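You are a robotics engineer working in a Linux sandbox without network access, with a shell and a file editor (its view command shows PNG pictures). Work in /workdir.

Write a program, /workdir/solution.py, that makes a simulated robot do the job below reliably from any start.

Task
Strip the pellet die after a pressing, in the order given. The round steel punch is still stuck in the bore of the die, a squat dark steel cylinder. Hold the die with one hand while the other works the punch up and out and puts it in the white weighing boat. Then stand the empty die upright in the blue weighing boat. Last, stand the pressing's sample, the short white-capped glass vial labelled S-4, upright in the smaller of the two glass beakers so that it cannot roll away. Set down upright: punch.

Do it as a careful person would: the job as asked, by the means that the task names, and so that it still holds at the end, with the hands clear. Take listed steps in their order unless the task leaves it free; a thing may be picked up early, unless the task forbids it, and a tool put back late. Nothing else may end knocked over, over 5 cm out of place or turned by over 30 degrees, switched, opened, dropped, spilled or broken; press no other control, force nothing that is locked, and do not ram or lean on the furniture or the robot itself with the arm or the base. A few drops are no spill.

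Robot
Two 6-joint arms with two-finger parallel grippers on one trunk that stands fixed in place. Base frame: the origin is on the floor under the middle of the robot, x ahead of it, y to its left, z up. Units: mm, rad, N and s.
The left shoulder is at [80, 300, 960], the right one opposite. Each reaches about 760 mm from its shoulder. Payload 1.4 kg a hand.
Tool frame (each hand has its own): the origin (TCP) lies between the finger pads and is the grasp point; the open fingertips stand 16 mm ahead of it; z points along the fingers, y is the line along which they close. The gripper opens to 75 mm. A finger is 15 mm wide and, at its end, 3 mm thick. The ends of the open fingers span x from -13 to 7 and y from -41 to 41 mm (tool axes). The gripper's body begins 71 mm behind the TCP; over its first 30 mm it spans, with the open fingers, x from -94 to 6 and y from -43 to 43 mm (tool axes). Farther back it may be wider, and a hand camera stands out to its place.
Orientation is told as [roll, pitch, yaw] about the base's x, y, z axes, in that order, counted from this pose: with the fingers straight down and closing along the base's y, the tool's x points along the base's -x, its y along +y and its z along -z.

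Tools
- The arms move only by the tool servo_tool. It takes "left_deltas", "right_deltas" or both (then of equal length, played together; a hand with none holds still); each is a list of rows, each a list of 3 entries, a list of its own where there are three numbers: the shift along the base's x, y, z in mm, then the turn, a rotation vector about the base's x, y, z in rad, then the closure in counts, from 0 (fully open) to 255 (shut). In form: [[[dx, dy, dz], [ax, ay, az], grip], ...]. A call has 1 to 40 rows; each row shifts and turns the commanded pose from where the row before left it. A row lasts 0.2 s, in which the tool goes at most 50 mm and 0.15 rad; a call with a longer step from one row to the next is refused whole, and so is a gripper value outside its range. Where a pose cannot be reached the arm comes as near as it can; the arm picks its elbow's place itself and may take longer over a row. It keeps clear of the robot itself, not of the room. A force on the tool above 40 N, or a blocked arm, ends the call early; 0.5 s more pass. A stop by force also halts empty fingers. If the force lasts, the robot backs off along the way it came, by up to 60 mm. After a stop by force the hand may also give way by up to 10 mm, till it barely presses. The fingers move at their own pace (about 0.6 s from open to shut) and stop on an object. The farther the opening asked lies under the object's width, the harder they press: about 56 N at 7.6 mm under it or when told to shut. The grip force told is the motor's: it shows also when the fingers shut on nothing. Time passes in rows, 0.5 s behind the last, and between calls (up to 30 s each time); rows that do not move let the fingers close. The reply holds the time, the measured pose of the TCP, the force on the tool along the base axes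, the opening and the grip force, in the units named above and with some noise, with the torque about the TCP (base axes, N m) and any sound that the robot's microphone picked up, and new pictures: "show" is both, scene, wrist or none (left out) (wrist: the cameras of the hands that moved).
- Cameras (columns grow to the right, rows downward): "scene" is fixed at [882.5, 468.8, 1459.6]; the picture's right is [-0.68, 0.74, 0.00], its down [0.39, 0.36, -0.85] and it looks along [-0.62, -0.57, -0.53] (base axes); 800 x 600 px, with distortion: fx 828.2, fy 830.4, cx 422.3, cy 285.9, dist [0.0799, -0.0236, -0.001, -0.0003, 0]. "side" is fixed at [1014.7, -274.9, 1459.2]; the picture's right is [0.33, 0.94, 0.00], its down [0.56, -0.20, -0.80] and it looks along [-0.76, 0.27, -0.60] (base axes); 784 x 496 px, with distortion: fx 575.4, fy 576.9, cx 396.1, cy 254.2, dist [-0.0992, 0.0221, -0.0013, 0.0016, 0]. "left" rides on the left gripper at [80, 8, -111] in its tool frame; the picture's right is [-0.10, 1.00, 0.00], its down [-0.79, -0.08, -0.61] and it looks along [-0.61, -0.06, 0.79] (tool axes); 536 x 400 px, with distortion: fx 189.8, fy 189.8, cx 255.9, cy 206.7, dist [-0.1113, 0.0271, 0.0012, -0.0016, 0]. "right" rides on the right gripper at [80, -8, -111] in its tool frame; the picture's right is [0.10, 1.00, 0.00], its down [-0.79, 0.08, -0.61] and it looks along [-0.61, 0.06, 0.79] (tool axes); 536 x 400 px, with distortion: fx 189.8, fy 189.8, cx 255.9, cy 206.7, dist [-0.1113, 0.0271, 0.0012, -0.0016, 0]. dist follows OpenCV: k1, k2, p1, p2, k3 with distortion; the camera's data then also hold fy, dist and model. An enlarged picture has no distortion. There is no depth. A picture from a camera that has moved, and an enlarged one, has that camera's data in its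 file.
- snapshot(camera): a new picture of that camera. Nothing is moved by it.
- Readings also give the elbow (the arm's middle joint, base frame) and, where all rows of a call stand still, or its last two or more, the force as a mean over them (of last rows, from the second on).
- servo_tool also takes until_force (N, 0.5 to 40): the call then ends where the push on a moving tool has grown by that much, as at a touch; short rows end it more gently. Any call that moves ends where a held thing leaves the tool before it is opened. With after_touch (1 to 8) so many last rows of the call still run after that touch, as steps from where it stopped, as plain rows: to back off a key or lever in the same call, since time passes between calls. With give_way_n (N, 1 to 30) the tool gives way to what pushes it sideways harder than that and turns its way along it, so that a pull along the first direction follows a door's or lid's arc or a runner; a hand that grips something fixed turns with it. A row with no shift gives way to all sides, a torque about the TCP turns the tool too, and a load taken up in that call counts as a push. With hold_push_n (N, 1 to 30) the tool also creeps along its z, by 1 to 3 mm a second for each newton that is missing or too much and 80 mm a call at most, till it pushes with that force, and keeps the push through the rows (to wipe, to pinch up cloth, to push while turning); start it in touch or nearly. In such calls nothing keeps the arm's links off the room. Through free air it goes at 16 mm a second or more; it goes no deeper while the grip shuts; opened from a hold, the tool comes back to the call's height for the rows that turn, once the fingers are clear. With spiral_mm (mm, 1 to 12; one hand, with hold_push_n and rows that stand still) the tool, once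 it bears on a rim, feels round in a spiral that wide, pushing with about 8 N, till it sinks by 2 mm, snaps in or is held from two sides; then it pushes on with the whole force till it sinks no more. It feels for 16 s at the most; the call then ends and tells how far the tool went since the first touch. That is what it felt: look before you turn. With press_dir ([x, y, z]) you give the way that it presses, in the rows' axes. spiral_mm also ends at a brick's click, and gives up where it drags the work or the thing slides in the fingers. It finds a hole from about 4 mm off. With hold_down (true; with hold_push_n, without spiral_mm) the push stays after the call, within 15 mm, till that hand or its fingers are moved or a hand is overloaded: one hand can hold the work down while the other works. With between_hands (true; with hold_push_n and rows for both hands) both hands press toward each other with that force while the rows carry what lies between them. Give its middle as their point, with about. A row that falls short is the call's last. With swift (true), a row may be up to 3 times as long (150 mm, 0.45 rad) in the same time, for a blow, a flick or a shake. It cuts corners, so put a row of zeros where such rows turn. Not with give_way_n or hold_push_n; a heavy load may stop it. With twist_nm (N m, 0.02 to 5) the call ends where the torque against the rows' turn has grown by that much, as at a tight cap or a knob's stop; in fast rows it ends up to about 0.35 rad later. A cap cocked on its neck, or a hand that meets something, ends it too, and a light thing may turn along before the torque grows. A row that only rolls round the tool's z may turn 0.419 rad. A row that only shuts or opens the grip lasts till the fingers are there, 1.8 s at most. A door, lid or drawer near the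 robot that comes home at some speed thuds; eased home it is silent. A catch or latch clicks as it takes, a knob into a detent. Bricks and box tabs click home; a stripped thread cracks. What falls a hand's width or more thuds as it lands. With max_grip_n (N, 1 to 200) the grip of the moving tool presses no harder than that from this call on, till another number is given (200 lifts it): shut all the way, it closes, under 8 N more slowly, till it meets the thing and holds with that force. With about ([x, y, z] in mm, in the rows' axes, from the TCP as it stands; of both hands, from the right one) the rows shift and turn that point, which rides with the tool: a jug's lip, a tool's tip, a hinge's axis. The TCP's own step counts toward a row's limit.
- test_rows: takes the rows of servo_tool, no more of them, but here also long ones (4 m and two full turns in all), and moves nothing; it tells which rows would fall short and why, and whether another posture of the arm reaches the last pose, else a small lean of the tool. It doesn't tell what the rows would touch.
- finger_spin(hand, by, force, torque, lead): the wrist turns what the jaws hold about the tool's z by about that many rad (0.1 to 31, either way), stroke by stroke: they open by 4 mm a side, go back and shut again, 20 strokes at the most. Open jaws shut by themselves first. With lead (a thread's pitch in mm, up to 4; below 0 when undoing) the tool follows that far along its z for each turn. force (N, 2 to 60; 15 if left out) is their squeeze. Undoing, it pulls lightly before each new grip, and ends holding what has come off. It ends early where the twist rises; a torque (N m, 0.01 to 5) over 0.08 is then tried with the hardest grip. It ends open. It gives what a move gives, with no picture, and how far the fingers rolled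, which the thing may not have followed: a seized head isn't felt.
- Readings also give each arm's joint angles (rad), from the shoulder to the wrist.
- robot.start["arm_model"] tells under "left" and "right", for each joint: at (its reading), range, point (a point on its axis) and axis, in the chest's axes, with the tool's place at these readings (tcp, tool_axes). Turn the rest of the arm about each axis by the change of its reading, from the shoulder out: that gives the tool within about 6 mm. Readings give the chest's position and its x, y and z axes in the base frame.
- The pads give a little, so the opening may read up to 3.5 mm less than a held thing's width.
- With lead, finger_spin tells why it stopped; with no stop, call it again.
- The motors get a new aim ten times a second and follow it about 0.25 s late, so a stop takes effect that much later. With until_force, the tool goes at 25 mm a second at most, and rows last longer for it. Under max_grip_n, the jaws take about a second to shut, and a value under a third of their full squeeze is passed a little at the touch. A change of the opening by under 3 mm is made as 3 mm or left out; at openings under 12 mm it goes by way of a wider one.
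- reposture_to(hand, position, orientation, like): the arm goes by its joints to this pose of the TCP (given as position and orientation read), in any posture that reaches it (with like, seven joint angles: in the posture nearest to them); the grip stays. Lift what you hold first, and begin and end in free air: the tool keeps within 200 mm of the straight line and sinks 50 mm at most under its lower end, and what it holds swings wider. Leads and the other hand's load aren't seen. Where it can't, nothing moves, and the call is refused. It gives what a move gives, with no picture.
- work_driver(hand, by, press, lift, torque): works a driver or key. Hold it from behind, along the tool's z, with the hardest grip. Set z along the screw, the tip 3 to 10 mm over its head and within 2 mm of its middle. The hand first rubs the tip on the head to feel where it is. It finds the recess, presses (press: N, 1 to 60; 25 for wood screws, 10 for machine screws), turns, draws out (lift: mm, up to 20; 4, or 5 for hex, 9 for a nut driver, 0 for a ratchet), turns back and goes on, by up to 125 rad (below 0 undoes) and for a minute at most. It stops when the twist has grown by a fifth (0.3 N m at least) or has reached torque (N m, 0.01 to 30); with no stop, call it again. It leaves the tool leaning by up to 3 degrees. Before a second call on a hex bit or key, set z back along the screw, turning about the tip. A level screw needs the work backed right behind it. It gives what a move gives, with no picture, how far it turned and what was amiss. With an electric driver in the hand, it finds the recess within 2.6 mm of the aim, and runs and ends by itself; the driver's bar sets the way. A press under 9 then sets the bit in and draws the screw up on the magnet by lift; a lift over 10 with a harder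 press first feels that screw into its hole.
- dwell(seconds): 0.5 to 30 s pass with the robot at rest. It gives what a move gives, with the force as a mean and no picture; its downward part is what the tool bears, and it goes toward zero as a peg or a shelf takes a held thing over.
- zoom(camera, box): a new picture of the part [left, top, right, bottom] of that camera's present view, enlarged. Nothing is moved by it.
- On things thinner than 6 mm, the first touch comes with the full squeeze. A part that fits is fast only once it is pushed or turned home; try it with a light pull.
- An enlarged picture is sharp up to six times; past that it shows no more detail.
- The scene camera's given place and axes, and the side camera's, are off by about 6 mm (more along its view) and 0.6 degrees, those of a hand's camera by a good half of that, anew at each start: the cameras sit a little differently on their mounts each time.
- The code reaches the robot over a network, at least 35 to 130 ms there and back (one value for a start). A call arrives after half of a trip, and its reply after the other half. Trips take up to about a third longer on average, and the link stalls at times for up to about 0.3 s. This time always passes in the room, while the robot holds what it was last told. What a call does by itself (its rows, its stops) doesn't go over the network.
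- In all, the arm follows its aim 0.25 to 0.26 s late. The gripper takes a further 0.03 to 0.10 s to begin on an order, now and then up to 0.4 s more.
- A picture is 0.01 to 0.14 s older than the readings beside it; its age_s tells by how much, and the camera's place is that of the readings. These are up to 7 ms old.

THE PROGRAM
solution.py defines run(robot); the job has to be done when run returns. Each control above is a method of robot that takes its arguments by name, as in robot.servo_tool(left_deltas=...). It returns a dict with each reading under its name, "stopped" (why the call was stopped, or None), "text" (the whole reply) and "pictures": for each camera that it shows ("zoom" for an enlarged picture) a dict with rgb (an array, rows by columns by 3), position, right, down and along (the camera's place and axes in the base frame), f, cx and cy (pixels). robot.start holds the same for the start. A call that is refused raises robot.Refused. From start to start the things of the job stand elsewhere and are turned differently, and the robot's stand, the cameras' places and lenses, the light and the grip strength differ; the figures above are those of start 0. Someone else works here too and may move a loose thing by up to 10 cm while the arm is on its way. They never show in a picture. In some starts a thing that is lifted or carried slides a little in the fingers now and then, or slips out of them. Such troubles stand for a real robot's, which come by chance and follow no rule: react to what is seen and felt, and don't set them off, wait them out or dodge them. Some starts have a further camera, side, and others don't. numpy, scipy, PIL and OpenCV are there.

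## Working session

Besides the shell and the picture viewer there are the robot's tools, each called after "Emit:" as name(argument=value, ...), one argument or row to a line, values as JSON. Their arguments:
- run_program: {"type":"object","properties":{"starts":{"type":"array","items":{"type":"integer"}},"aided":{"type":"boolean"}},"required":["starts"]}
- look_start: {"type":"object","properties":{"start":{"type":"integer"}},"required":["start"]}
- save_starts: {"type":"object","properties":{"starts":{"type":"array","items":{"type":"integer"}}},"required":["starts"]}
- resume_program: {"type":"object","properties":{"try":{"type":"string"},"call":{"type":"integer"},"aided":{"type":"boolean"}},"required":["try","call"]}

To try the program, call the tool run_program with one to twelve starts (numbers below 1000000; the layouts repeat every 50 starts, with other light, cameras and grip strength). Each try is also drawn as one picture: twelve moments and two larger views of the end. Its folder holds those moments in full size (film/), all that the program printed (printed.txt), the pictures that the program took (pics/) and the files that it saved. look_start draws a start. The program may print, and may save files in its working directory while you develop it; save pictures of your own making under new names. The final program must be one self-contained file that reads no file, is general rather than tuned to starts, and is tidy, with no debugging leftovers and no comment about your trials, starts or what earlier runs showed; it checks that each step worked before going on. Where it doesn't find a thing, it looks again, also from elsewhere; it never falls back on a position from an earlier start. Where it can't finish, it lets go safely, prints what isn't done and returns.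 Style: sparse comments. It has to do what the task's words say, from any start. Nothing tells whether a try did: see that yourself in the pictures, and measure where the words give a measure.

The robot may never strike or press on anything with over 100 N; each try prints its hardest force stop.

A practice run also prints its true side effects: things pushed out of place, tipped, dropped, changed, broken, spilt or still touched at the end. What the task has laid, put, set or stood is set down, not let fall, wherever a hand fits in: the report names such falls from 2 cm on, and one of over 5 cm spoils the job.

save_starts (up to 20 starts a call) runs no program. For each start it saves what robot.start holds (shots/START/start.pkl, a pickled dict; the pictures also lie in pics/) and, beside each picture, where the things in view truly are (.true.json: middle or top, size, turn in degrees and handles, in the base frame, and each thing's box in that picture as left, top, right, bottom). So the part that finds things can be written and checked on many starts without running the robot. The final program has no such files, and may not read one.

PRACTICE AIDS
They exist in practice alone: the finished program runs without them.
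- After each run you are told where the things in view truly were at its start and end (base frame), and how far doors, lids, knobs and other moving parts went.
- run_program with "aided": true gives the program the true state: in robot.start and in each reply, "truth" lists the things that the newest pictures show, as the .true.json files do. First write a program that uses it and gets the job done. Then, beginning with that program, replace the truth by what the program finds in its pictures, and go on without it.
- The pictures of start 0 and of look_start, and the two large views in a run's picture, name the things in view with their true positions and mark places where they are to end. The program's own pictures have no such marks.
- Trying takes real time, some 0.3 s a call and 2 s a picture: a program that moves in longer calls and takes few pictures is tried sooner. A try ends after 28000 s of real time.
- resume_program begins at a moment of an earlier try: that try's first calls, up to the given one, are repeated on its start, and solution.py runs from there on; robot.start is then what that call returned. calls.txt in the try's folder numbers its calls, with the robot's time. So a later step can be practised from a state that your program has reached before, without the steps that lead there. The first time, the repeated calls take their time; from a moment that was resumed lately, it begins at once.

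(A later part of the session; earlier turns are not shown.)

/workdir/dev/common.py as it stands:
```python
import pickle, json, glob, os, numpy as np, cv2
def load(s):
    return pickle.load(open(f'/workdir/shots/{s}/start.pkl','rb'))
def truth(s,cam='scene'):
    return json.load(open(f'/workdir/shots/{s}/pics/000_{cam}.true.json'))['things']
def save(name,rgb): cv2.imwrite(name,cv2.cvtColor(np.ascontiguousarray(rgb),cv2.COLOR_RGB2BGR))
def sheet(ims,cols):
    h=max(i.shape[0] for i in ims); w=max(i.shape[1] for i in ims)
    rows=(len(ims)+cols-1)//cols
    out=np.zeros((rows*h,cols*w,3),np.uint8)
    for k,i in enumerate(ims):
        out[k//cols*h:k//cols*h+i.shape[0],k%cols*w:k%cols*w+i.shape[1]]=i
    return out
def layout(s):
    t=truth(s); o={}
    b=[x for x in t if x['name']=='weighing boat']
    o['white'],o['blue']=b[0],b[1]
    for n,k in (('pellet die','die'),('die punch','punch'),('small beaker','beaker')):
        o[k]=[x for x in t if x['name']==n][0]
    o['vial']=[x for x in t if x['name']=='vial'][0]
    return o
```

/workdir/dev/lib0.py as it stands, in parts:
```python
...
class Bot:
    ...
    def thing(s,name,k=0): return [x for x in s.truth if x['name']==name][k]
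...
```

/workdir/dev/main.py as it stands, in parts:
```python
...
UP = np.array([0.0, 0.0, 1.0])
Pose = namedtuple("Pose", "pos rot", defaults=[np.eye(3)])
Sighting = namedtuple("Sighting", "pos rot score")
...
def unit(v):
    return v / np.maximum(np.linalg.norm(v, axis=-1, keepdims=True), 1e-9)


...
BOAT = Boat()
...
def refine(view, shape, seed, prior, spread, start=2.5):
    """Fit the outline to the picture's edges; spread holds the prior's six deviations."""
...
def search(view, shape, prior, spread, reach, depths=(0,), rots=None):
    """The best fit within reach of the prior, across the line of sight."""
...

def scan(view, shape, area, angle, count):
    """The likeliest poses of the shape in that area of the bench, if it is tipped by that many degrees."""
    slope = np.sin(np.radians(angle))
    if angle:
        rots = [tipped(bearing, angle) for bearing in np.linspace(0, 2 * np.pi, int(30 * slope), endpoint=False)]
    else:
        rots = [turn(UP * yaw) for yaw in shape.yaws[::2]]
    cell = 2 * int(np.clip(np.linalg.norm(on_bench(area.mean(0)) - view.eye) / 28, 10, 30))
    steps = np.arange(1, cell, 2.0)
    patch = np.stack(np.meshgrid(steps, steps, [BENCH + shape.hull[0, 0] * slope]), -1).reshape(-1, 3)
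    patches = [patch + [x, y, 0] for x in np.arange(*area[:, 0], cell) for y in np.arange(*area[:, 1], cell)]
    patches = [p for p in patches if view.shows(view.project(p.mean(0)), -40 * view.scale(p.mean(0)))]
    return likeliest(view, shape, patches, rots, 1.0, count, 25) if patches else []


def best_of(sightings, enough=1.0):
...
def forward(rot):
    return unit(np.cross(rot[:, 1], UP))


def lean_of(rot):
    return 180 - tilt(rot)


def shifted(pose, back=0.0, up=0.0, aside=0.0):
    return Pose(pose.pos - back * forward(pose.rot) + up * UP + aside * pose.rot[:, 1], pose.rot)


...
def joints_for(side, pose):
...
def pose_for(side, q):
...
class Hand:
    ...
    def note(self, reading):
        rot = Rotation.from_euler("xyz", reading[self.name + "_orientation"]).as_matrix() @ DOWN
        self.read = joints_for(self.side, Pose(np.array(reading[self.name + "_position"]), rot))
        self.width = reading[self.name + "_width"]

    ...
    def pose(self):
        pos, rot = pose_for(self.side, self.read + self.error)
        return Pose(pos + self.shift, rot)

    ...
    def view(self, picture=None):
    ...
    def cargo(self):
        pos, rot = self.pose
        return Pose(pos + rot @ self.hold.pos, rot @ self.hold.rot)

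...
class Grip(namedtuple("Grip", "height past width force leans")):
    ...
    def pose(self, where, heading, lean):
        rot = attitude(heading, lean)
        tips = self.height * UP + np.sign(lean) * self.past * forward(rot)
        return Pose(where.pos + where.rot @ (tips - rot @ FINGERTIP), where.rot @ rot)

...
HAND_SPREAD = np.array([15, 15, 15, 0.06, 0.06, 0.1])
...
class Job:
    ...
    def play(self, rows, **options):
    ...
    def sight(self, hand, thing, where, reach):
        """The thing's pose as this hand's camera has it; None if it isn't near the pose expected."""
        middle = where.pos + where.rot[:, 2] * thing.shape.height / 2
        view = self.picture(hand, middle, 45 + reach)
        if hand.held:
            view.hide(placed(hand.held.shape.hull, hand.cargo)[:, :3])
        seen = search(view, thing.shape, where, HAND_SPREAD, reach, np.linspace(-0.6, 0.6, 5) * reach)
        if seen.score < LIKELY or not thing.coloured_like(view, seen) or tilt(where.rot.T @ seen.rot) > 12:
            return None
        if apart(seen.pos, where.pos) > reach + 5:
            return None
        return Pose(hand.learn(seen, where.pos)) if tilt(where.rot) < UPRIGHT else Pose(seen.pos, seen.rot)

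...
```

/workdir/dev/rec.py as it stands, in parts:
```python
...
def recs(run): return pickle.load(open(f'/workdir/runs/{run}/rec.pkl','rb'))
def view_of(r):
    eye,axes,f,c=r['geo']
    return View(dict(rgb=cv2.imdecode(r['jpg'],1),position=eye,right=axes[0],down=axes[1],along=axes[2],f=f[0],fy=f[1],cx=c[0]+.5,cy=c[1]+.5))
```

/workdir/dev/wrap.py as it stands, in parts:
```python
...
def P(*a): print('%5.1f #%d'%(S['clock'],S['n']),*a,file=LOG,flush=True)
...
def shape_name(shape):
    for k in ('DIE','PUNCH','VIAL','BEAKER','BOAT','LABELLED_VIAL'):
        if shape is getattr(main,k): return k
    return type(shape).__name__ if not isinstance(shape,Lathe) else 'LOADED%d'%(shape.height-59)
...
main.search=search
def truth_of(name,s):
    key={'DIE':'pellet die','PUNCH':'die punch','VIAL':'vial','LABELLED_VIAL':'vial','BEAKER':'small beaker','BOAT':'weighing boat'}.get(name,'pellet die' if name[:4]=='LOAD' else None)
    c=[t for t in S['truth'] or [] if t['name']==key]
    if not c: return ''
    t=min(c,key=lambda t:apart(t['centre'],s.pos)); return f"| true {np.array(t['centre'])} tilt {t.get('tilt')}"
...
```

Emit:
run_program(
  starts=[0,17,38,5],
  aided=true,
)

```text
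start 0: the program ran to its end; ended at 199 s after 206 calls; force stops 0; side effects: none; picture: runs/014_start0/film.png
truly, at the start (base frame, mm): pellet die middle [450.0, -50.0, 880.0], turned -90.0 degrees; die punch middle [450.0, -50.0, 893.0], turned -90.0 degrees; weighing boat middle [457.0, 146.0, 870.0], turned 62.0 degrees; weighing boat middle [577.0, -89.0, 870.0], turned -108.0 degrees; vial middle [410.0, -250.0, 890.0], turned -90.0 degrees; small beaker middle [490.0, -196.0, 898.0], turned 132.0 degrees; vial cap middle [410.0, -250.0, 917.0], turned -90.0 degrees; tall vial middle [650.0, 400.0, 908.0], turned -90.0 degrees; vial cap middle [650.0, 400.0, 953.0], turned -90.0 degrees; teaspoon middle [640.0, 180.0, 867.0], turned -86.0 degrees; stirring rod middle [630.0, -400.0, 863.0], turned -88.0 degrees; tall vial middle [650.0, 577.0, 911.0], turned -80.0 degrees; vial cap middle [650.0, 577.0, 956.0], turned -80.0 degrees; balance tare button middle [752.0, 150.0, 917.0], slid to -0.0 (shut 0.0, open 2.0); vial middle [650.0, 608.0, 893.0], turned -88.0 degrees; vial cap middle [650.0, 608.0, 920.0], turned -88.0 degrees
truly, at the end (base frame, mm): pellet die middle [578.0, -90.0, 887.0], turned -69.0 degrees; die punch middle [458.0, 146.0, 889.0], turned -4.0 degrees; weighing boat middle [459.0, 146.0, 870.0], turned 62.0 degrees; weighing boat middle [578.0, -90.0, 870.0], turned -108.0 degrees; vial middle [489.0, -197.0, 893.0], turned -84.0 degrees; small beaker middle [490.0, -197.0, 898.0], turned 133.0 degrees; vial cap middle [489.0, -197.0, 920.0], turned -84.0 degrees; vial cap middle [650.0, 400.0, 953.0], turned -90.0 degrees; tall vial middle [650.0, 400.0, 908.0], turned -90.0 degrees; stirring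 rod middle [630.0, -400.0, 863.0], turned -88.0 degrees; teaspoon middle [640.0, 180.0, 867.0], turned -86.0 degrees; vial cap middle [650.0, 577.0, 956.0], turned -80.0 degrees; tall vial middle [650.0, 577.0, 911.0], turned -80.0 degrees; vial cap middle [650.0, 608.0, 920.0], turned -88.0 degrees; vial middle [650.0, 608.0, 893.0], turned -88.0 degrees
truly, parts that move: balance tare button slides from 0 (shut) to 2 (open) mm: -0 at the start, -0 to -0 on the way, -0 at the end; pellet press power button slides from 0 (shut) to 2 (open) mm: -0 at the start, -0 to -0 on the way, -0 at the end; pellet press release button slides from 0 (shut) to 2 (open) mm: -0 at the start, -0 to -0 on the way, -0 at the end; balance right door slides from 0 (shut) to 150 (open) mm: 0 at the start, 0 to 0 on the way, 0 at the end
Setback: the die isn't where it was.
Done: the punch, the die and the vial stand in their places.

start 17: the program ran to its end; ended at 179 s after 181 calls; force stops 0; side effects: none; picture: runs/014_start17/film.png
truly, at the start (base frame, mm): pellet die middle [450.0, 0.0, 880.0], turned -90.0 degrees; die punch middle [450.0, 0.0, 893.0], turned -90.0 degrees; weighing boat middle [501.0, 237.0, 870.0], turned 34.0 degrees; weighing boat middle [586.0, 84.0, 870.0], turned -55.0 degrees; vial middle [410.0, -200.0, 890.0], turned -90.0 degrees; small beaker middle [454.0, -128.0, 898.0], turned 162.0 degrees; vial cap middle [410.0, -200.0, 917.0], turned -90.0 degrees; stirring rod middle [630.0, -350.0, 863.0], turned -88.0 degrees; teaspoon middle [640.0, 230.0, 867.0], turned -86.0 degrees; tall vial middle [650.0, 450.0, 908.0], turned -90.0 degrees; vial cap middle [650.0, 450.0, 953.0], turned -90.0 degrees; pellet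 press power button middle [730.0, -405.0, 955.0], slid to -0.0 (shut 0.0, open 2.0); balance tare button middle [752.0, 200.0, 917.0], slid to -0.0 (shut 0.0, open 2.0); pellet press release button middle [757.0, -405.0, 976.0], slid to -0.0 (shut 0.0, open 2.0); tall vial middle [650.0, 627.0, 911.0], turned -80.0 degrees; vortex mixer middle [717.0, -570.0, 897.0], turned -90.0 degrees
truly, at the end (base frame, mm): pellet die middle [585.0, 86.0, 887.0], turned -74.0 degrees; die punch middle [488.0, 241.0, 889.0], turned 0.0 degrees; weighing boat middle [501.0, 238.0, 870.0], turned 34.0 degrees; weighing boat middle [585.0, 86.0, 870.0], turned -56.0 degrees; vial middle [452.0, -127.0, 893.0], turned -89.0 degrees; small beaker middle [454.0, -128.0, 898.0], turned 162.0 degrees; vial cap middle [452.0, -127.0, 920.0], turned -89.0 degrees; vial cap middle [650.0, 450.0, 953.0], turned -90.0 degrees; stirring rod middle [630.0, -350.0, 863.0], turned -88.0 degrees; tall vial middle [650.0, 450.0, 908.0], turned -90.0 degrees; teaspoon middle [640.0, 230.0, 867.0], turned -86.0 degrees; vial cap middle [650.0, 627.0, 956.0], turned -80.0 degrees
truly, parts that move: pellet press power button slides from 0 (shut) to 2 (open) mm: -0 at the start, -0 to -0 on the way, -0 at the end; balance tare button slides from 0 (shut) to 2 (open) mm: -0 at the start, -0 to -0 on the way, -0 at the end; pellet press release button slides from 0 (shut) to 2 (open) mm: -0 at the start, -0 to -0 on the way, -0 at the end; balance right door slides from 0 (shut) to 150 (open) mm: 0 at the start, 0 to 0 on the way, 0 at the end; pellet press guard door turns from 0 (shut) to 115 (open) degrees: 0 at the start, 0 to 0 on the way, 0 at the end
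Done: the punch, the die and the vial stand in their places.

start 38: the program ran to its end; ended at 187 s after 188 calls; force stops 0; side effects: none; picture: runs/014_start38/film.png
truly, at the start (base frame, mm): pellet die middle [500.0, 50.0, 880.0], turned -90.0 degrees; die punch middle [500.0, 50.0, 893.0], turned -90.0 degrees; weighing boat middle [481.0, 218.0, 870.0], turned -53.0 degrees; weighing boat middle [644.0, -20.0, 870.0], turned 157.0 degrees; vial middle [460.0, -150.0, 890.0], turned -90.0 degrees; small beaker middle [518.0, -65.0, 898.0], turned -24.0 degrees; vial cap middle [460.0, -150.0, 917.0], turned -90.0 degrees; stirring rod middle [680.0, -300.0, 863.0], turned -88.0 degrees; teaspoon middle [690.0, 280.0, 867.0], turned -86.0 degrees; tall vial middle [700.0, 500.0, 908.0], turned -90.0 degrees; vial cap middle [700.0, 500.0, 953.0], turned -90.0 degrees; pellet press power button middle [780.0, -355.0, 955.0], slid to -0.0 (shut 0.0, open 2.0); top bench unit drawer middle [650.0, -550.0, 688.0], slid to 0.0 (shut 0.0, open 475.0); balance tare button middle [802.0, 250.0, 917.0], slid to -0.0 (shut 0.0, open 2.0); pellet press release button middle [807.0, -355.0, 976.0], slid to -0.0 (shut 0.0, open 2.0); vortex mixer middle [767.0, -520.0, 897.0], turned -90.0 degrees
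truly, at the end (base frame, mm): pellet die middle [645.0, -21.0, 887.0], turned -85.0 degrees; die punch middle [475.0, 217.0, 889.0], turned -31.0 degrees; weighing boat middle [482.0, 218.0, 870.0], turned -53.0 degrees; weighing boat middle [645.0, -21.0, 870.0], turned 157.0 degrees; vial middle [524.0, -66.0, 893.0], turned -82.0 degrees; small beaker middle [518.0, -66.0, 898.0], turned -24.0 degrees; vial cap middle [524.0, -66.0, 920.0], turned -82.0 degrees; stirring rod middle [680.0, -300.0, 863.0], turned -88.0 degrees; vial cap middle [700.0, 500.0, 953.0], turned -90.0 degrees; teaspoon middle [690.0, 280.0, 867.0], turned -86.0 degrees; tall vial middle [700.0, 500.0, 908.0], turned -90.0 degrees
truly, parts that move: pellet press power button slides from 0 (shut) to 2 (open) mm: -0 at the start, -0 to -0 on the way, -0 at the end; top bench unit drawer slides from 0 (shut) to 475 (open) mm: 0 at the start, 0 to 0 on the way, 0 at the end; balance tare button slides from 0 (shut) to 2 (open) mm: -0 at the start, -0 to -0 on the way, -0 at the end; pellet press release button slides from 0 (shut) to 2 (open) mm: -0 at the start, -0 to -0 on the way, -0 at the end; balance right door slides from 0 (shut) to 150 (open) mm: 0 at the start, 0 to 0 on the way, 0 at the end; pellet press guard door turns from 0 (shut) to 115 (open) degrees: 0 at the start, 0 to 0 on the way, 0 at the end; pellet press start button slides from 0 (shut) to 2 (open) mm: -0 at the start, -0 to -0 on the way, -0 at the end; pellet press ram slides from 0 (shut) to 10 (open) mm: -0 at the start, -0 to -0 on the way, -0 at the end
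Done: the punch, the die and the vial stand in their places.

start 5: the program ran to its end; ended at 181 s after 188 calls; force stops 0; side effects: none; picture: runs/014_start5/film.png
truly, at the start (base frame, mm): pellet die middle [500.0, 50.0, 880.0], turned -90.0 degrees; die punch middle [500.0, 50.0, 893.0], turned -90.0 degrees; weighing boat middle [521.0, 192.0, 870.0], turned 71.0 degrees; weighing boat middle [623.0, 45.0, 870.0], turned -173.0 degrees; vial middle [460.0, -150.0, 890.0], turned -90.0 degrees; small beaker middle [558.0, -243.0, 898.0], turned 150.0 degrees; vial cap middle [460.0, -150.0, 917.0], turned -90.0 degrees; stirring rod middle [680.0, -300.0, 863.0], turned -88.0 degrees; teaspoon middle [690.0, 280.0, 867.0], turned -86.0 degrees; tall vial middle [700.0, 500.0, 908.0], turned -90.0 degrees; vial cap middle [700.0, 500.0, 953.0], turned -90.0 degrees; pellet press power button middle [780.0, -355.0, 955.0], slid to -0.0 (shut 0.0, open 2.0); top bench unit drawer middle [650.0, -550.0, 688.0], slid to 0.0 (shut 0.0, open 475.0); balance tare button middle [802.0, 250.0, 917.0], slid to -0.0 (shut 0.0, open 2.0); pellet press release button middle [807.0, -355.0, 976.0], slid to -0.0 (shut 0.0, open 2.0); vortex mixer middle [767.0, -520.0, 897.0], turned -90.0 degrees
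truly, at the end (base frame, mm): pellet die middle [621.0, 44.0, 887.0], turned -85.0 degrees; die punch middle [519.0, 192.0, 889.0], turned -38.0 degrees; weighing boat middle [521.0, 192.0, 870.0], turned 71.0 degrees; weighing boat middle [621.0, 44.0, 870.0], turned -173.0 degrees; vial middle [558.0, -241.0, 893.0], turned -105.0 degrees; small beaker middle [557.0, -242.0, 898.0], turned 150.0 degrees; vial cap middle [558.0, -241.0, 920.0], turned -105.0 degrees; stirring rod middle [680.0, -300.0, 863.0], turned -88.0 degrees; vial cap middle [700.0, 500.0, 953.0], turned -90.0 degrees; teaspoon middle [690.0, 280.0, 867.0], turned -86.0 degrees; tall vial middle [700.0, 500.0, 908.0], turned -90.0 degrees
truly, parts that move: pellet press power button slides from 0 (shut) to 2 (open) mm: -0 at the start, -0 to -0 on the way, -0 at the end; top bench unit drawer slides from 0 (shut) to 475 (open) mm: 0 at the start, 0 to 0 on the way, 0 at the end; balance tare button slides from 0 (shut) to 2 (open) mm: -0 at the start, -0 to -0 on the way, -0 at the end; pellet press release button slides from 0 (shut) to 2 (open) mm: -0 at the start, -0 to -0 on the way, -0 at the end; pellet press guard door turns from 0 (shut) to 115 (open) degrees: 0 at the start, 0 to 0 on the way, 0 at the end; balance right door slides from 0 (shut) to 150 (open) mm: 0 at the start, 0 to 0 on the way, 0 at the end; pellet press start button slides from 0 (shut) to 2 (open) mm: -0 at the start, -0 to -0 on the way, -0 at the end; mixer cup slides from 0 (shut) to 3 (open) mm: -0 at the start, -0 to -0 on the way, -0 at the end
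Done: the punch, the die and the vial stand in their places.
```

```bash
cd /workdir; head -1 runs/014_start0/log.txt; ./lg 014_start17 | cut -c1-200; for s in 0 17 38 5; do echo == $s; awk '/> pull/,/weigh/' runs/014_start$s/log.txt | sed 's/= None//; s/  */ /g' | cut -c1-200; done; grep -E 'look\[|held\[' runs/014_start17/log.txt | sed 's/  */ /g' | cut -c1-160 | sed -n 10,32p
```

```text
  0.0 #0 cwd /workdir/runs/014_start0
== 014_start17
 0.0 #0 cwd /workdir/runs/014_start17
 4.7 #17 take_stock blue boat [590.9 79.8 860. ] | white boat [504.3 230.8 860. ] | small beaker [ 459. -135.5 859. ] | die [455.4 -6.8 860. ] | vial [ 417. -207.8 859. ]
 4.7 #17 roomier_spot left 0.33 = [435.4 13.2 860. ] 
 4.7 #17 plan_transfer die [435.4 13.2 860. ] None = (0.79 right 40.00 30) 
 4.7 #17 > approach right die 40 30 [0, 1, 2, 3]
 25.0 #27 arrived [-0.2 0.6 -0.1] shift [ 2.7 2.5 -0. ] err [ 0. 0.2 0.1 0.5 -3.1 -1.8]
 32.6 #35 check_hold right hold [21.1 -0.1 38.9] swing -29.5 side 0.2 w 51.6
 32.6 #35 > put_aside right
 34.4 #37 check_hold right hold [20.9 -0.2 38.9] swing -29.4 side 0.2 w 51.6
 48.0 #53 take_stock blue boat [590.4 78.5 860. ] | white boat [504. 230.6 860. ] | small beaker [ 458.2 -136.2 859. ] | die [432.9 10.1 860. ] | vial [ 407.4 -199.2 859. ]
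 48.0 #53 > approach right die 60 59 [0, 1]
 55.6 #57 > approach left die -100 63 [0, 1, 2, 3]
 69.8 #69 arrived [-0.8 -0.3 -0.8] shift [-4. 2.8 -0. ] err [ 0.1 -0.1 -0.1 -1.9 -3.4 1.5]
 70.8 #70 > approach right die 60 59 [2, 3]
 73.5 #73 arrived [ 1. 0. -0.1] shift [ 2.2 0.8 -0. ] err [-0. 0.2 0.3 -0.1 -2.6 -2.2]
 82.2 #81 check_hold left hold [45.2 -0.2 31.9] swing -62.8 side 0.1 w 32.9
 82.2 #81 > put left white boat
 86.5 #84 check_hold left hold [45.1 -0.5 32. ] swing -62.8 side 0.3 w 32.9
 89.3 #88 check_hold left hold [45.3 -0.5 31.9] swing -62.8 side 0.4 w 32.9
107.6 #106 take_stock blue boat [590.3 78.3 860. ] | white boat [504. 231.2 860. ] | small beaker [ 458.7 -136. 859. ] | die [433.3 10.2 860. ] | vial [ 416.7 -208.4 859. ] | punch [490. 233.6 863. ]
107.6 #106 plan_transfer die [590.3 78.3 867. ] blue boat = (0.79 left -40.00 40) 
107.6 #106 > approach left die -40 40 [0, 1, 2, 3]
118.2 #113 arrived [-1. 0.3 0.2] shift [-8.4 1.6 -0. ] err [-0.1 -0.3 0.4 -4.4 -3.3 -0.1]
124.3 #119 check_hold left hold [24.2 0.1 35.4] swing -39.9 side -0.1 w 51.6
124.3 #119 > put left blue boat
127.4 #123 check_hold left hold [24.1 0.1 35.4] swing -39.8 side -0.1 w 51.6
131.2 #127 check_hold left hold [28.2 0.1 38.8] swing -40.0 side -0.2 w 51.6
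143.9 #144 take_stock blue boat [589.2 80.2 860. ] | white boat [504. 231.2 860. ] | small beaker [ 458.1 -136.5 859. ] | die [589. 79.6 867. ] | vial [ 407.3 -199.3 859. ] | punch [485.8 241.5 863. ]
143.9 #144 plan_transfer vial [ 458.1 -136.5 863. ] small beaker = (0.79 right 20.00 20) 
143.9 #144 > approach right vial 20 20 [0, 1, 2, 3]
152.8 #151 arrived [ 0.2 -0.3 -0.4] shift [ 1.6 10.3 0. ] err [ 0.1 0.3 0.4 0.5 -2.3 -2.4]
156.0 #154 check_hold right hold [18.9 0.6 65. ] swing -19.6 side -0.5 w 23.5
156.0 #154 > put right small beaker
158.4 #157 check_hold right hold [18.8 0.7 65.1] swing -19.5 side -0.6 w 23.5
160.5 #160 check_hold right hold [18.8 0.8 65.1] swing -19.4 side -0.9 w 23.5
164.3 #165 check_hold right hold [18.8 1. 65. ] swing -19.3 side -1.1 w 23.5
169.9 #171 MOVE off right [-2.9 -2. -2. ] calls 6 q [23. 25.3 82.4 53.6 0.6 4.6]
177.1 #181 take_stock blue boat [589.2 80.1 860. ] | white boat [503.9 231.1 860. ] | small beaker [ 459.1 -135.4 859. ] | die [588.9 79.5 867. ] | vial [ 457.8 -135.4 862. ] | punch [490.4 233.7 863.
177.1 #181 end; real 298 {'servo_tool': 189, 'zoom': 76, 'snapshot': 7}
== 0
 73.6 #74 > pull left 42.00
 74.8 #75 at left [426. -71.4 926.6] tilt 63.2 load 2.8 right [415.8 -91.6 899.3] tilt 58.9 load -3.8
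 75.9 #76 at left [425.7 -72.2 933.3] tilt 63.2 load 2.8 right [415.8 -91.6 899.3] tilt 58.9 load -3.8
 77.1 #77 at left [424.9 -71.7 940.7] tilt 63.2 load 2.8 right [415.8 -91.5 899.3] tilt 58.9 load -3.8
 78.3 #78 at left [425.7 -71.3 947.3] tilt 63.2 load 2.8 right [415.8 -91.5 899.3] tilt 58.9 load -3.8
 79.5 #79 at left [425.7 -71.3 953.8] tilt 63.2 load 2.8 right [415.8 -91.4 899.3] tilt 58.9 load -3.8
 80.6 #80 at left [425.4 -71.4 959. ] tilt 63.2 load 2.8 right [415.8 -91.4 899.4] tilt 58.9 load -3.8
 81.8 #81 at left [425.4 -71.4 965.1] tilt 63.3 load 2.8 right [415.8 -91.4 899.5] tilt 59.0 load -3.8
 82.6 #82 weigh left [ 0. -0. -0. -0. 0. -0.] load 2.7
== 17
 75.0 #74 > pull left 42.00
 76.2 #75 at left [434.7 18.5 933.3] tilt 63.1 load 2.8 right [427.6 0.1 898.1] tilt 58.7 load -3.8
 77.4 #76 at left [435.1 18.3 943.5] tilt 63.1 load 2.8 right [427.5 0.2 898. ] tilt 58.7 load -3.8
 78.7 #77 at left [435.2 18.2 956.4] tilt 63.1 load 2.8 right [427.5 0.1 898. ] tilt 58.7 load -3.8
 79.9 #78 at left [434.7 18. 967.9] tilt 63.2 load 2.8 right [427.4 0.2 898. ] tilt 58.7 load -3.8
 80.8 #79 weigh left [ 0. -0. -0. 0. -0. -0.] load 2.2
== 38
 77.0 #80 > pull left 42.00
 78.2 #81 at left [458.2 112.8 927.9] tilt 62.9 load 2.8 right [462.4 92.3 897.1] tilt 58.6 load -3.8
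 79.5 #82 at left [458.3 113.1 934.1] tilt 63.0 load 2.8 right [462.5 92.3 897.2] tilt 58.4 load -3.8
 80.7 #83 at left [458.3 112.7 940.4] tilt 62.9 load 2.8 right [462.5 92.2 897.4] tilt 58.4 load -3.8
 81.9 #84 at left [458.3 112.8 947.3] tilt 63.0 load 2.8 right [462.5 92.2 897.4] tilt 58.4 load -3.8
 83.1 #85 at left [458.8 113. 953.2] tilt 62.9 load 2.8 right [462.4 92.1 897.4] tilt 58.5 load -3.8
 84.3 #86 at left [459.4 112.9 960.1] tilt 63.2 load 2.8 right [462.4 92.1 897.4] tilt 58.5 load -3.8
 85.5 #87 at left [459.8 112.5 967. ] tilt 63.2 load 2.8 right [462.4 92.1 897.4] tilt 58.5 load -3.8
 86.3 #88 weigh left [ 0. -0. 0. -0. -0. 0.] load 2.1
== 5
 53.9 #62 > pull left 42.00
 55.1 #63 at left [500.2 49.8 922.2] tilt 62.9 load 2.8 right [506. 30.2 902.4] tilt 59.0 load -3.8
 56.3 #64 at left [500.8 51.4 922.4] tilt 62.9 load 3.3 right [505.6 30.6 902.5] tilt 58.9 load -4.3
 57.6 #65 at left [501.5 51.9 924.6] tilt 63.0 load 4.3 right [505.9 30.1 902.4] tilt 59.0 load -5.3
 58.9 #66 at left [501.1 51.1 931.1] tilt 63.4 load 4.8 right [505.8 30.2 902.1] tilt 59.0 load -5.8
 60.1 #67 at left [500.8 50.5 938.8] tilt 63.7 load 4.5 right [505.8 30.1 902.3] tilt 59.0 load -5.5
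 61.4 #68 at left [501.4 51.4 946.3] tilt 63.7 load 4.0 right [505.9 30.1 902.4] tilt 59.0 load -5.0
 62.6 #69 at left [501.6 50.7 950.2] tilt 63.5 load 3.5 right [505.5 30.5 902.5] tilt 59.1 load -4.5
 63.9 #70 at left [503.7 50.2 958.5] tilt 63.8 load 3.7 right [505.6 30.7 902.6] tilt 59.0 load -4.7
 65.1 #71 at left [503.7 50.4 965.2] tilt 63.9 load 3.0 right [506.3 29.7 902.7] tilt 59.0 load -4.0
 66.0 #72 weigh left [-0. 0. -0. -0. 0. -0.] load 2.1
 18.3 #19 look[9] right LOADED0 0.70 [446.1 7.1 864.2] d [-9.3 13.9 4.2] tilt 3.6 | true [450. 0. 880.] tilt 0
 19.8 #21 look[10] right LOADED0 0.67 [455.2 -6.7 860.3] d [-0.2 0.1 0.3] tilt 0.4 | true [450. 0. 880.] tilt 0
 21.3 #23 look[11] right LOADED0 0.62 [455.4 -7. 860.1] d [ 0. -0.2 0.1] tilt 0.4 | true [450. 0. 880.] tilt 0
 32.6 #35 held[12] right LOADED0 0.64 [20.9 -0.1 38.6] d [-1.2 -0.1 0.3] tilt 151.0 | true [449. 0. 893.] tilt 1
 34.4 #37 held[13] right LOADED0 0.61 [20.9 -0.2 38.8] d [-0.1 -0. -0.2] tilt 150.8 | true [427. 16. 891.] tilt 0
 48.0 #48 look[14] scene BOAT 0.87 [590.5 78.6 860.1] d [-0.5 -1.2 0.1] tilt 0.2 | true [586. 84. 870.] tilt 0
 48.0 #49 look[15] scene BOAT 0.86 [503.7 230.3 858.9] d [-0.6 -0.5 -1.1] tilt 0.1 | true [501. 237. 870.] tilt 0
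 48.0 #50 look[16] scene BEAKER 0.66 [ 457.7 -137.6 856.8] d [-1.3 -2.1 -2.2] tilt 0.5 | true [ 454. -128. 898.] tilt 0
 48.0 #51 look[17] scene LOADED0 0.74 [433.2 10.1 860.1] d [-0.8 -1.4 0.1] tilt 0.4 | true [428. 17. 880.] tilt 0
 48.0 #52 look[18] scene VIAL 0.63 [ 420.1 -202. 867.1] d [3.1 5.7 8.1] tilt 0.8 | true [ 410. -200. 890.] tilt 0
 48.0 #53 look[19] side VIAL 0.70 [ 414.2 -199.3 868.9] d [-2.8 8.4 9.9] tilt 0.5 | true [ 410. -200. 890.] tilt 0
 53.5 #55 look[20] right LOADED0 0.59 [434.8 11.2 858.5] d [ 1.9 1.1 -1.5] tilt 1.0 | true [428. 17. 880.] tilt 0
 55.6 #57 look[21] right LOADED0 0.57 [432.1 9.5 860. ] d [-0.8 -0.6 0. ] tilt 0.4 | true [428. 17. 880.] tilt 0
 60.5 #59 look[22] left LOADED0 0.62 [426.9 22.2 849.2] d [ -6. 12.1 -10.8] tilt 4.2 | true [428. 17. 880.] tilt 0
 62.4 #61 look[23] left LOADED0 0.64 [433.6 10.8 859.2] d [ 0.7 0.7 -0.8] tilt 0.9 | true [428. 17. 880.] tilt 0
 64.9 #64 look[24] left LOADED0 0.64 [433.4 10.1 859.9] d [ 0.5 0. -0.1] tilt 0.9 | true [428. 17. 880.] tilt 0
 72.0 #72 look[25] right LOADED0 0.62 [431.9 9.3 860.5] d [-1. -0.7 0.5] tilt 0.4 | true [428. 17. 880.] tilt 0
 82.2 #81 held[26] left PUNCH 0.67 [45. -0.3 31.2] d [ 0.3 -0.3 -1.6] tilt 119.8 | true [435. 63. 947.] tilt 1
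 86.5 #83 look[27] left BOAT 0.65 [490.9 236.6 854.9] d [-13.1 6. -5.1] tilt 3.0 | true [501. 237. 870.] tilt 0
 86.5 #84 held[28] left PUNCH 0.64 [45.6 -0.4 30.7] d [ 0.4 -0.2 -1.1] tilt 115.7 | true [475. 238. 926.] tilt 3
 89.3 #87 look[29] left BOAT 0.67 [509.9 231.4 858.8] d [ 5.8 0.8 -1.2] tilt 0.9 | true [501. 237. 870.] tilt 0
 89.3 #88 held[30] left PUNCH 0.70 [45.4 -0.5 31.8] d [ 0.3 -0. -0.3] tilt 116.6 | true [484. 240. 916.] tilt 1
107.6 #101 look[31] scene BOAT 0.88 [590.5 78.6 860.7] d [0.1 0. 0.7] tilt 0.2 | true [586. 84. 870.] tilt 0
```

```bash
cd /workdir; python3 - <<'E'
import cv2
im=cv2.imread('runs/014_start17/looks1.jpg'); print(im.shape)
import numpy as np
t=[im[(k//5)*300:(k//5+1)*300,(k%5)*400:(k%5+1)*400] for k in (7,8,9,10)]
cv2.imwrite('dev/a.png',cv2.resize(np.vstack([np.hstack(t[:2]),np.hstack(t[2:])]),None,fx=1.5,fy=1.5))
E
awk '/> put left white/,/take_stock/' runs/014_start17/log.txt | sed 's/= None//; s/  */ /g' | cut -c1-200 | head -30; cat dev/rec.py
```

```text
(1200, 2000, 3)
 82.2 #81 > put left white boat
 86.5 #83 look[27] left BOAT 0.65 [490.9 236.6 854.9] d [-13.1 6. -5.1] tilt 3.0 | true [501. 237. 870.] tilt 0
 86.5 #84 held[28] left PUNCH 0.64 [45.6 -0.4 30.7] d [ 0.4 -0.2 -1.1] tilt 115.7 | true [475. 238. 926.] tilt 3
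 86.5 #84 check_hold left hold [45.1 -0.5 32. ] swing -62.8 side 0.3 w 32.9
 89.3 #87 look[29] left BOAT 0.67 [509.9 231.4 858.8] d [ 5.8 0.8 -1.2] tilt 0.9 | true [501. 237. 870.] tilt 0
 89.3 #88 held[30] left PUNCH 0.70 [45.4 -0.5 31.8] d [ 0.3 -0. -0.3] tilt 116.6 | true [484. 240. 916.] tilt 1
 89.3 #88 check_hold left hold [45.3 -0.5 31.9] swing -62.8 side 0.4 w 32.9
 89.3 #88 > set_down left [496.5 232. 917.8] 13
 95.2 #93 at left [493.8 232.6 915.4] tilt 62.0 load -0.6
 95.2 #93 > let_go left 13
 96.2 #94 at left [495.2 232.5 916.7] tilt 62.5 load -0.6
 96.2 #94 grip left 45.90 width 45.8
 97.8 #95 > park left
101.2 #97 > let_go right 22
102.2 #98 at right [428.1 1.3 899.2] tilt 58.9 load 0.0
102.2 #98 grip right 73.60 width 73.7
103.8 #99 > park right
107.6 #101 look[31] scene BOAT 0.88 [590.5 78.6 860.7] d [0.1 0. 0.7] tilt 0.2 | true [586. 84. 870.] tilt 0
107.6 #101 locate blue boat = True 
107.6 #102 look[32] scene BOAT 0.81 [503.8 231. 859.1] d [-0.2 0.4 -0.9] tilt 0.1 | true [501. 238. 870.] tilt 0
107.6 #102 locate white boat = True 
107.6 #103 look[33] scene BEAKER 0.65 [ 460.7 -132. 864.3] d [2.5 4.2 5.3] tilt 0.2 | true [ 454. -128. 898.] tilt 0
107.6 #103 locate small beaker = True 
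107.6 #104 look[34] scene DIE 0.68 [433.6 10.4 860.4] d [0.6 0.3 0.4] tilt 0.4 | true [428. 18. 880.] tilt 0
107.6 #104 locate die = True 
107.6 #105 look[35] scene VIAL 0.65 [ 420.5 -201.3 868.2] d [13.1 -2. 9.2] tilt 0.9 | true [ 410. -200. 890.] tilt 0
107.6 #105 locate vial = True 
107.6 #106 look[36] scene PUNCH 0.64 [491. 233.9 864.5] d [-9.7 2.6 1.5] tilt 1.2 | true [488. 241. 889.] tilt 0
107.6 #106 locate punch = True 
107.6 #106 take_stock blue boat [590.3 78.3 860. ] | white boat [504. 231.2 860. ] | small beaker [ 458.7 -136. 859. ] | die [433.3 10.2 860. ] | vial [ 416.7 -208.4 859. ] | punch [490. 233.6 863. ]
from main import *
from common import save,sheet
import pickle
np.set_printoptions(precision=1,suppress=True,linewidth=200)
def recs(run): return pickle.load(open(f'/workdir/runs/{run}/rec.pkl','rb'))
def view_of(r):
    eye,axes,f,c=r['geo']
    return View(dict(rgb=cv2.imdecode(r['jpg'],1),position=eye,right=axes[0],down=axes[1],along=axes[2],f=f[0],fy=f[1],cx=c[0]+.5,cy=c[1]+.5))
```

View /workdir/dev/a.png

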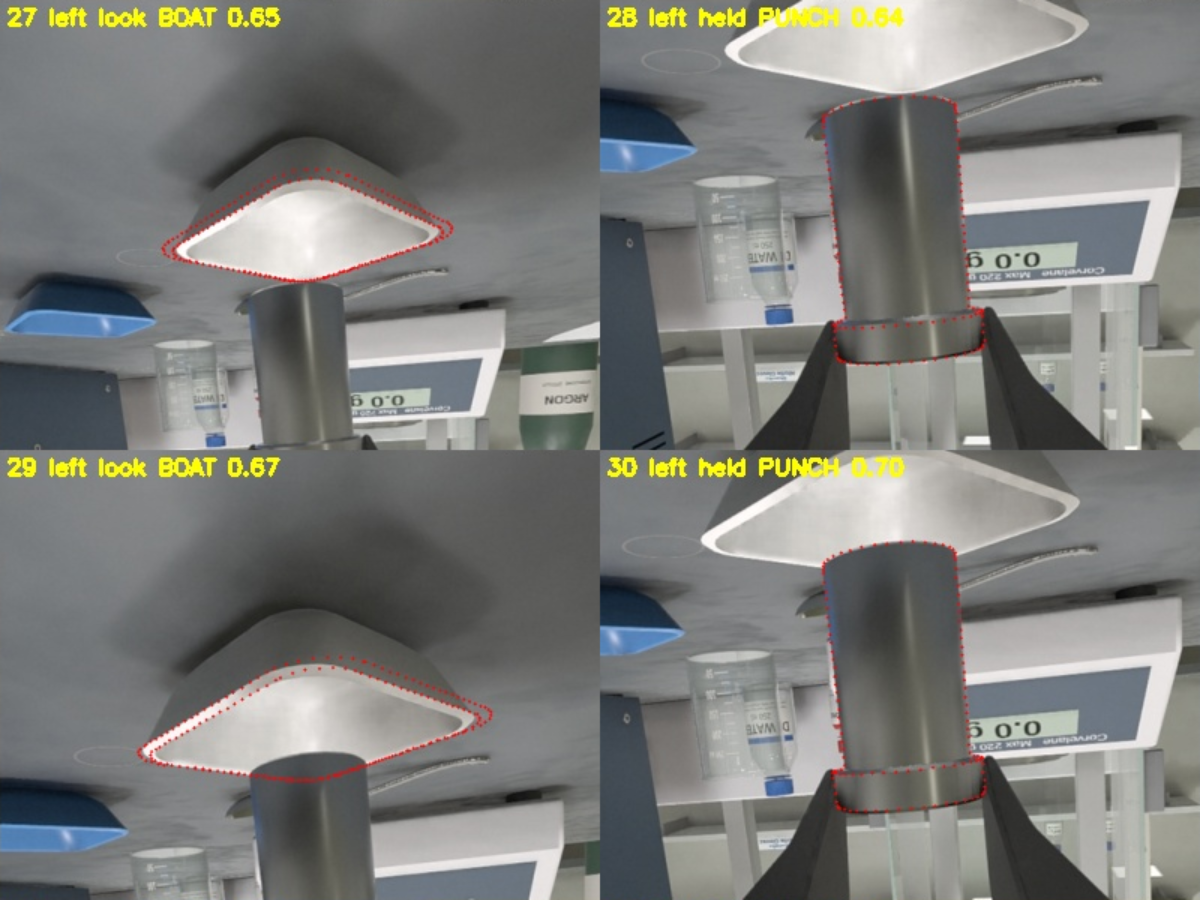

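```bash
cd /workdir/dev; cat > t9.py <<'E'
from rec import *
import glob,os,sys
for run in sorted(glob.glob('/workdir/runs/01[1-9]*')):
    if not os.path.exists(run+'/rec.pkl') or run.endswith('013_start0'): continue
    for k,r in enumerate(recs(os.path.basename(run))):
        if r['name']!='BOAT' or r['cam'] not in('left','right'): continue
        v=view_of(r); s=Sighting(*r['s']); out=[]
        for f in (0.93,0.965,1,1.035,1.075,1.11):
            rim=s.pos+20*s.rot[:,2]
            seed=Pose(s.pos+(f-1)*(rim-v.eye),s.rot)
            t=refine(v,BOAT,seed,Pose(r['prior'][0],s.rot),HAND_SPREAD,1.2)
            out.append('%5.1f:%.2f'%((t.pos-s.pos)@unit(rim-v.eye),t.score))
        print(run[-11:],k,r['cam'][0],'%.2f'%s.score,'dist %3d'%np.linalg.norm(s.pos-v.eye),'reach %2d'%r['reach'],*out)
E
python3 t9.py
```

```text
011_start17 25 l 0.73 dist 185 reach 30 -12.2:0.46  -0.0:0.58  -0.0:0.58  -0.0:0.58   9.5:0.41  10.8:0.41
011_start17 27 l 0.78 dist 156 reach  9 -10.3:0.50   0.0:0.66   0.0:0.65  -0.0:0.65  10.7:0.47  10.7:0.47
011_start17 42 l 0.31 dist 198 reach 30 -10.7:0.14  -0.1:0.23  -0.1:0.23  -0.1:0.23  12.4:0.20  12.4:0.20
011_start17 44 l 0.42 dist 201 reach 30 -11.7:0.21   0.1:0.30   0.1:0.30   0.1:0.30  13.8:0.16  13.8:0.16
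011_start17 46 l 0.37 dist 203 reach 30 -11.8:0.19  -0.3:0.22   0.3:0.27   0.3:0.27  13.2:0.15  13.9:0.15
011_start17 48 l 0.39 dist 203 reach 30 -11.8:0.19  -2.8:0.23   0.2:0.28   0.2:0.28  13.0:0.16  13.0:0.16
/011_start2 90 r 0.78 dist 187 reach 30 -10.0:0.31   0.1:0.40   0.0:0.54   0.0:0.53  12.0:0.32  12.0:0.32
/011_start2 92 r 0.79 dist 176 reach  9  -9.9:0.34  -0.4:0.46  -0.1:0.56  -0.1:0.55  10.5:0.36  10.7:0.33
011_start38 27 l 0.66 dist 154 reach 30  -8.8:0.66   0.1:0.67   0.1:0.66   0.0:0.66   6.1:0.60  14.8:0.49
011_start38 29 l 0.77 dist 147 reach  9 -10.1:0.49   0.0:0.65   0.0:0.65   0.0:0.64  10.1:0.48  12.7:0.47
011_start38 37 r 0.67 dist 182 reach 30  -6.3:0.42   0.0:0.49   0.1:0.49   0.1:0.49   2.7:0.36   7.9:0.34
011_start38 39 r 0.71 dist 159 reach  9 -10.6:0.38   0.0:0.51  -0.0:0.50  -0.0:0.50   6.8:0.42  12.1:0.36
/013_start2 24 l 0.28 dist 166 reach 30  -9.1:0.20  -2.2:0.19  -1.2:0.19  -1.2:0.18   4.5:0.16  10.4:0.16
/013_start2 28 l 0.81 dist 168 reach 30 -10.1:0.60   0.1:0.78   0.1:0.78   0.1:0.78  11.4:0.61  11.4:0.61
/013_start2 30 l 0.76 dist 153 reach  9  -9.3:0.52  -0.0:0.67  -0.0:0.67  -0.1:0.66   4.2:0.47   9.4:0.49
/013_start2 42 r 0.75 dist 201 reach 30 -13.8:0.49  -3.2:0.53   0.1:0.63   4.1:0.50  14.4:0.37  15.1:0.44
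/013_start2 44 r 0.79 dist 180 reach  9  -9.9:0.34  -0.2:0.45   0.0:0.56   0.0:0.55  11.1:0.34  11.1:0.34
/013_start3 14 l 0.71 dist 176 reach 30  -7.8:0.46   0.0:0.58   2.8:0.59   2.7:0.58   8.5:0.47  17.7:0.41
/013_start3 16 l 0.76 dist 163 reach  9  -9.7:0.50  -2.5:0.64   0.2:0.65   0.3:0.64   6.9:0.53  13.2:0.43
/013_start3 28 r 0.67 dist 193 reach 30 -14.2:0.39  -6.0:0.46   0.0:0.52   2.7:0.49  11.6:0.37  11.8:0.29
/013_start3 30 r 0.75 dist 167 reach  9  -9.7:0.33   0.0:0.53   0.0:0.52   2.8:0.45  10.5:0.31  10.9:0.33
/013_start4 29 l 0.79 dist 167 reach 30  -9.7:0.64  -0.1:0.79  -0.1:0.79  -0.1:0.78  11.1:0.61  11.1:0.61
/013_start4 31 l 0.67 dist 152 reach  9  -6.1:0.47  -0.0:0.60  -0.0:0.60  -0.1:0.60   5.5:0.69  10.0:0.58
/013_start4 54 r 0.74 dist 202 reach 30 -13.7:0.46  -3.4:0.58  -0.0:0.73  -0.0:0.73  13.1:0.43  13.1:0.43
/013_start4 56 r 0.77 dist 172 reach  9 -10.7:0.35  -2.7:0.46  -0.0:0.53   2.2:0.52  11.0:0.32  11.7:0.28
/014_start0 26 l 0.71 dist 183 reach 30 -12.2:0.51 -10.0:0.53  -0.0:0.65  -0.0:0.64   5.4:0.52  12.3:0.43
/014_start0 28 l 0.76 dist 161 reach  9 -10.3:0.51  -7.8:0.54  -0.0:0.68  -0.0:0.67   5.2:0.54  10.6:0.44
/014_start0 52 r 0.67 dist 202 reach 30 -14.5:0.38  -5.4:0.48  -0.0:0.54   3.5:0.48  12.6:0.36  11.4:0.36
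/014_start0 54 r 0.75 dist 175 reach  9  -9.4:0.40   1.3:0.44   0.0:0.54   3.3:0.45   9.6:0.32  12.2:0.32
014_start17 27 l 0.65 dist 163 reach 30  -0.1:0.65  -0.1:0.65  -0.1:0.65  -0.2:0.64  10.7:0.80  10.7:0.80
014_start17 29 l 0.67 dist 159 reach  9  -5.5:0.49  -0.0:0.55  -0.0:0.55  -0.0:0.55  10.8:0.53  10.8:0.53
014_start17 41 l 0.80 dist 199 reach 30 -15.1:0.48   0.0:0.61   0.0:0.61   0.0:0.61   8.0:0.45  10.0:0.43
014_start17 43 l 0.85 dist 168 reach  9  -8.9:0.39  -0.0:0.61  -0.0:0.60  -0.0:0.60  11.2:0.35  11.2:0.35
014_start38 32 l 0.74 dist 166 reach 30 -10.5:0.46   0.0:0.61   0.0:0.61  -0.0:0.60  12.1:0.45  12.1:0.45
014_start38 34 l 0.76 dist 155 reach  9 -10.0:0.49   0.0:0.64  -0.0:0.64  -0.0:0.64  10.6:0.47  13.8:0.46
014_start38 47 l 0.62 dist 178 reach 30  -4.2:0.45  -0.1:0.49  -0.1:0.48   7.8:0.48   9.2:0.42  16.6:0.38
014_start38 49 l 0.61 dist 159 reach  9  -8.3:0.33  -0.0:0.44  -0.0:0.44   4.0:0.40   6.9:0.36  10.4:0.30
/014_start5 30 l 0.71 dist 179 reach 30 -12.0:0.45  -9.7:0.48   0.0:0.60   0.0:0.60   5.5:0.49  12.7:0.38
/014_start5 32 l 0.74 dist 160 reach  9 -10.2:0.57  -8.0:0.59  -0.0:0.72  -0.0:0.71   4.3:0.59  12.3:0.51
/014_start5 45 l 0.70 dist 196 reach 30  -9.4:0.44  -0.1:0.56  -0.1:0.56  -1.1:0.45   9.4:0.40   8.2:0.40
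/014_start5 47 l 0.80 dist 172 reach  9 -10.3:0.37   0.9:0.44   0.0:0.56   0.0:0.56  11.9:0.36  11.9:0.35
```

```bash
cd /workdir; python3 - <<'E'
s=open('dev/main.py').read()
def rep(a,b):
    global s
    assert s.count(a)==1,(s.count(a),a)
    s=s.replace(a,b)
rep('''np.linspace(-0.6, 0.6, 5) * reach)
''','''np.linspace(-0.6, 0.6, 5) * reach)
        seen = best_depth(view, thing.shape, seen, where)
''')
rep('''def scan(view, shape, area, angle, count):''','''def best_depth(view, shape, seen, prior):
    """A rim's two edges are easily taken for each other, so try the fit somewhat nearer and farther."""
    ray = seen.pos + seen.rot[:, 2] * shape.height - view.eye
    seeds = [Pose(seen.pos + k * ray, seen.rot) for k in (-0.07, -0.035, 0.035, 0.07)]
    return best_of([seen] + [refine(view, shape, seed, Pose(prior.pos, seen.rot), HAND_SPREAD, 1.2) for seed in seeds])


def scan(view, shape, area, angle, count):''')
open('dev/main.py','w').write(s)
w=open('dev/wrap.py').read()
w=w.replace("def truth_of(name,s):","""_bd=main.best_depth
def best_depth(view,shape,seen,prior):
    s=_bd(view,shape,seen,prior)
    if np.linalg.norm(s.pos-seen.pos)>1.5: P('  DEPTH',shape_name(shape),'%.2f -> %.2f'%(seen.score,s.score),s.pos-seen.pos)
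    return s
main.best_depth=best_depth
def truth_of(name,s):""")
open('dev/wrap.py','w').write(w)
E
cat > dev/faults.py <<'E'
import os, re, main
from main import *
# start -> list of (thing, when, tip degrees); when: 'lift' (start of put), 'look' (after sight_vessel), 'over' (before set_down)
PLAN={
 106:[('punch','look',45),('vial','look',45)],
 107:[('punch','lift',0),('die','look',0),('vial','look',0)],
 108:[('punch','pulled',0),('die','look',55),('vial','over',0)],
 109:[('punch','over',0),('die','rim',0),('vial','lift',40)],
}
exec(open('/workdir/dev/plan.py').read()) if os.path.exists('/workdir/dev/plan.py') else None
def install(S,P):
    m=re.search(r'start(\d+)',os.getcwd()); todo=list(PLAN.get(int(m.group(1)),[])) if m else []
    def drop(job,hand,when):
        f=next((f for f in todo if hand.held and f[0]==hand.held.name and f[1]==when),None)
        if not f: return
        todo.remove(f); P('FAULT',f,'cargo',hand.cargo.pos)
        tip=np.radians(f[2])*(1 if lean_of(hand.pose.rot)<45 else -1); axis=np.cross(forward(hand.pose.rot),UP); n=int(abs(tip)/0.12)+1; Z=[0,0,0]
        shift=forward(hand.pose.rot)*14 if when=='rim' else np.zeros(3)
        wide=int(255*(1-min(hand.width+12,75)/75))
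        rows=[[(shift/n).tolist(),(axis*tip/n).tolist(),255]]*n+[[Z,Z,255]]*3+[[Z,Z,wide]]*4+[[[0,0,8],Z,wide]]*4+[[(-shift/n).tolist(),(-axis*tip/n).tolist(),wide]]*n+[[Z,Z,255]]*4
        r=job.robot.servo_tool(**{hand.name+'_deltas':rows})
        hand.aim=joints_for(hand.side,shifted(pose_for(hand.side,hand.aim),up=32)); hand.note(r)
        job.play({hand:hand.rows()})
    put,sv,sd,wg=Job.put,Job.sight_vessel,Job.set_down,Job.weigh
    def put2(j,h,v): drop(j,h,'lift'); return put(j,h,v)
    def sv2(j,h,v):
        r=sv(j,h,v); drop(j,h,'look'); return r
    def sd2(j,h,*a): drop(j,h,'over'); drop(j,h,'rim'); return sd(j,h,*a)
    def wg2(j,h,b): drop(j,h,'pulled'); return wg(j,h,b)
    Job.put,Job.sight_vessel,Job.set_down,Job.weigh=put2,sv2,sd2,wg2
E
python3 -c "
import sys; sys.path.insert(0,'dev'); import main, faults"
```

```text
(no output)
```

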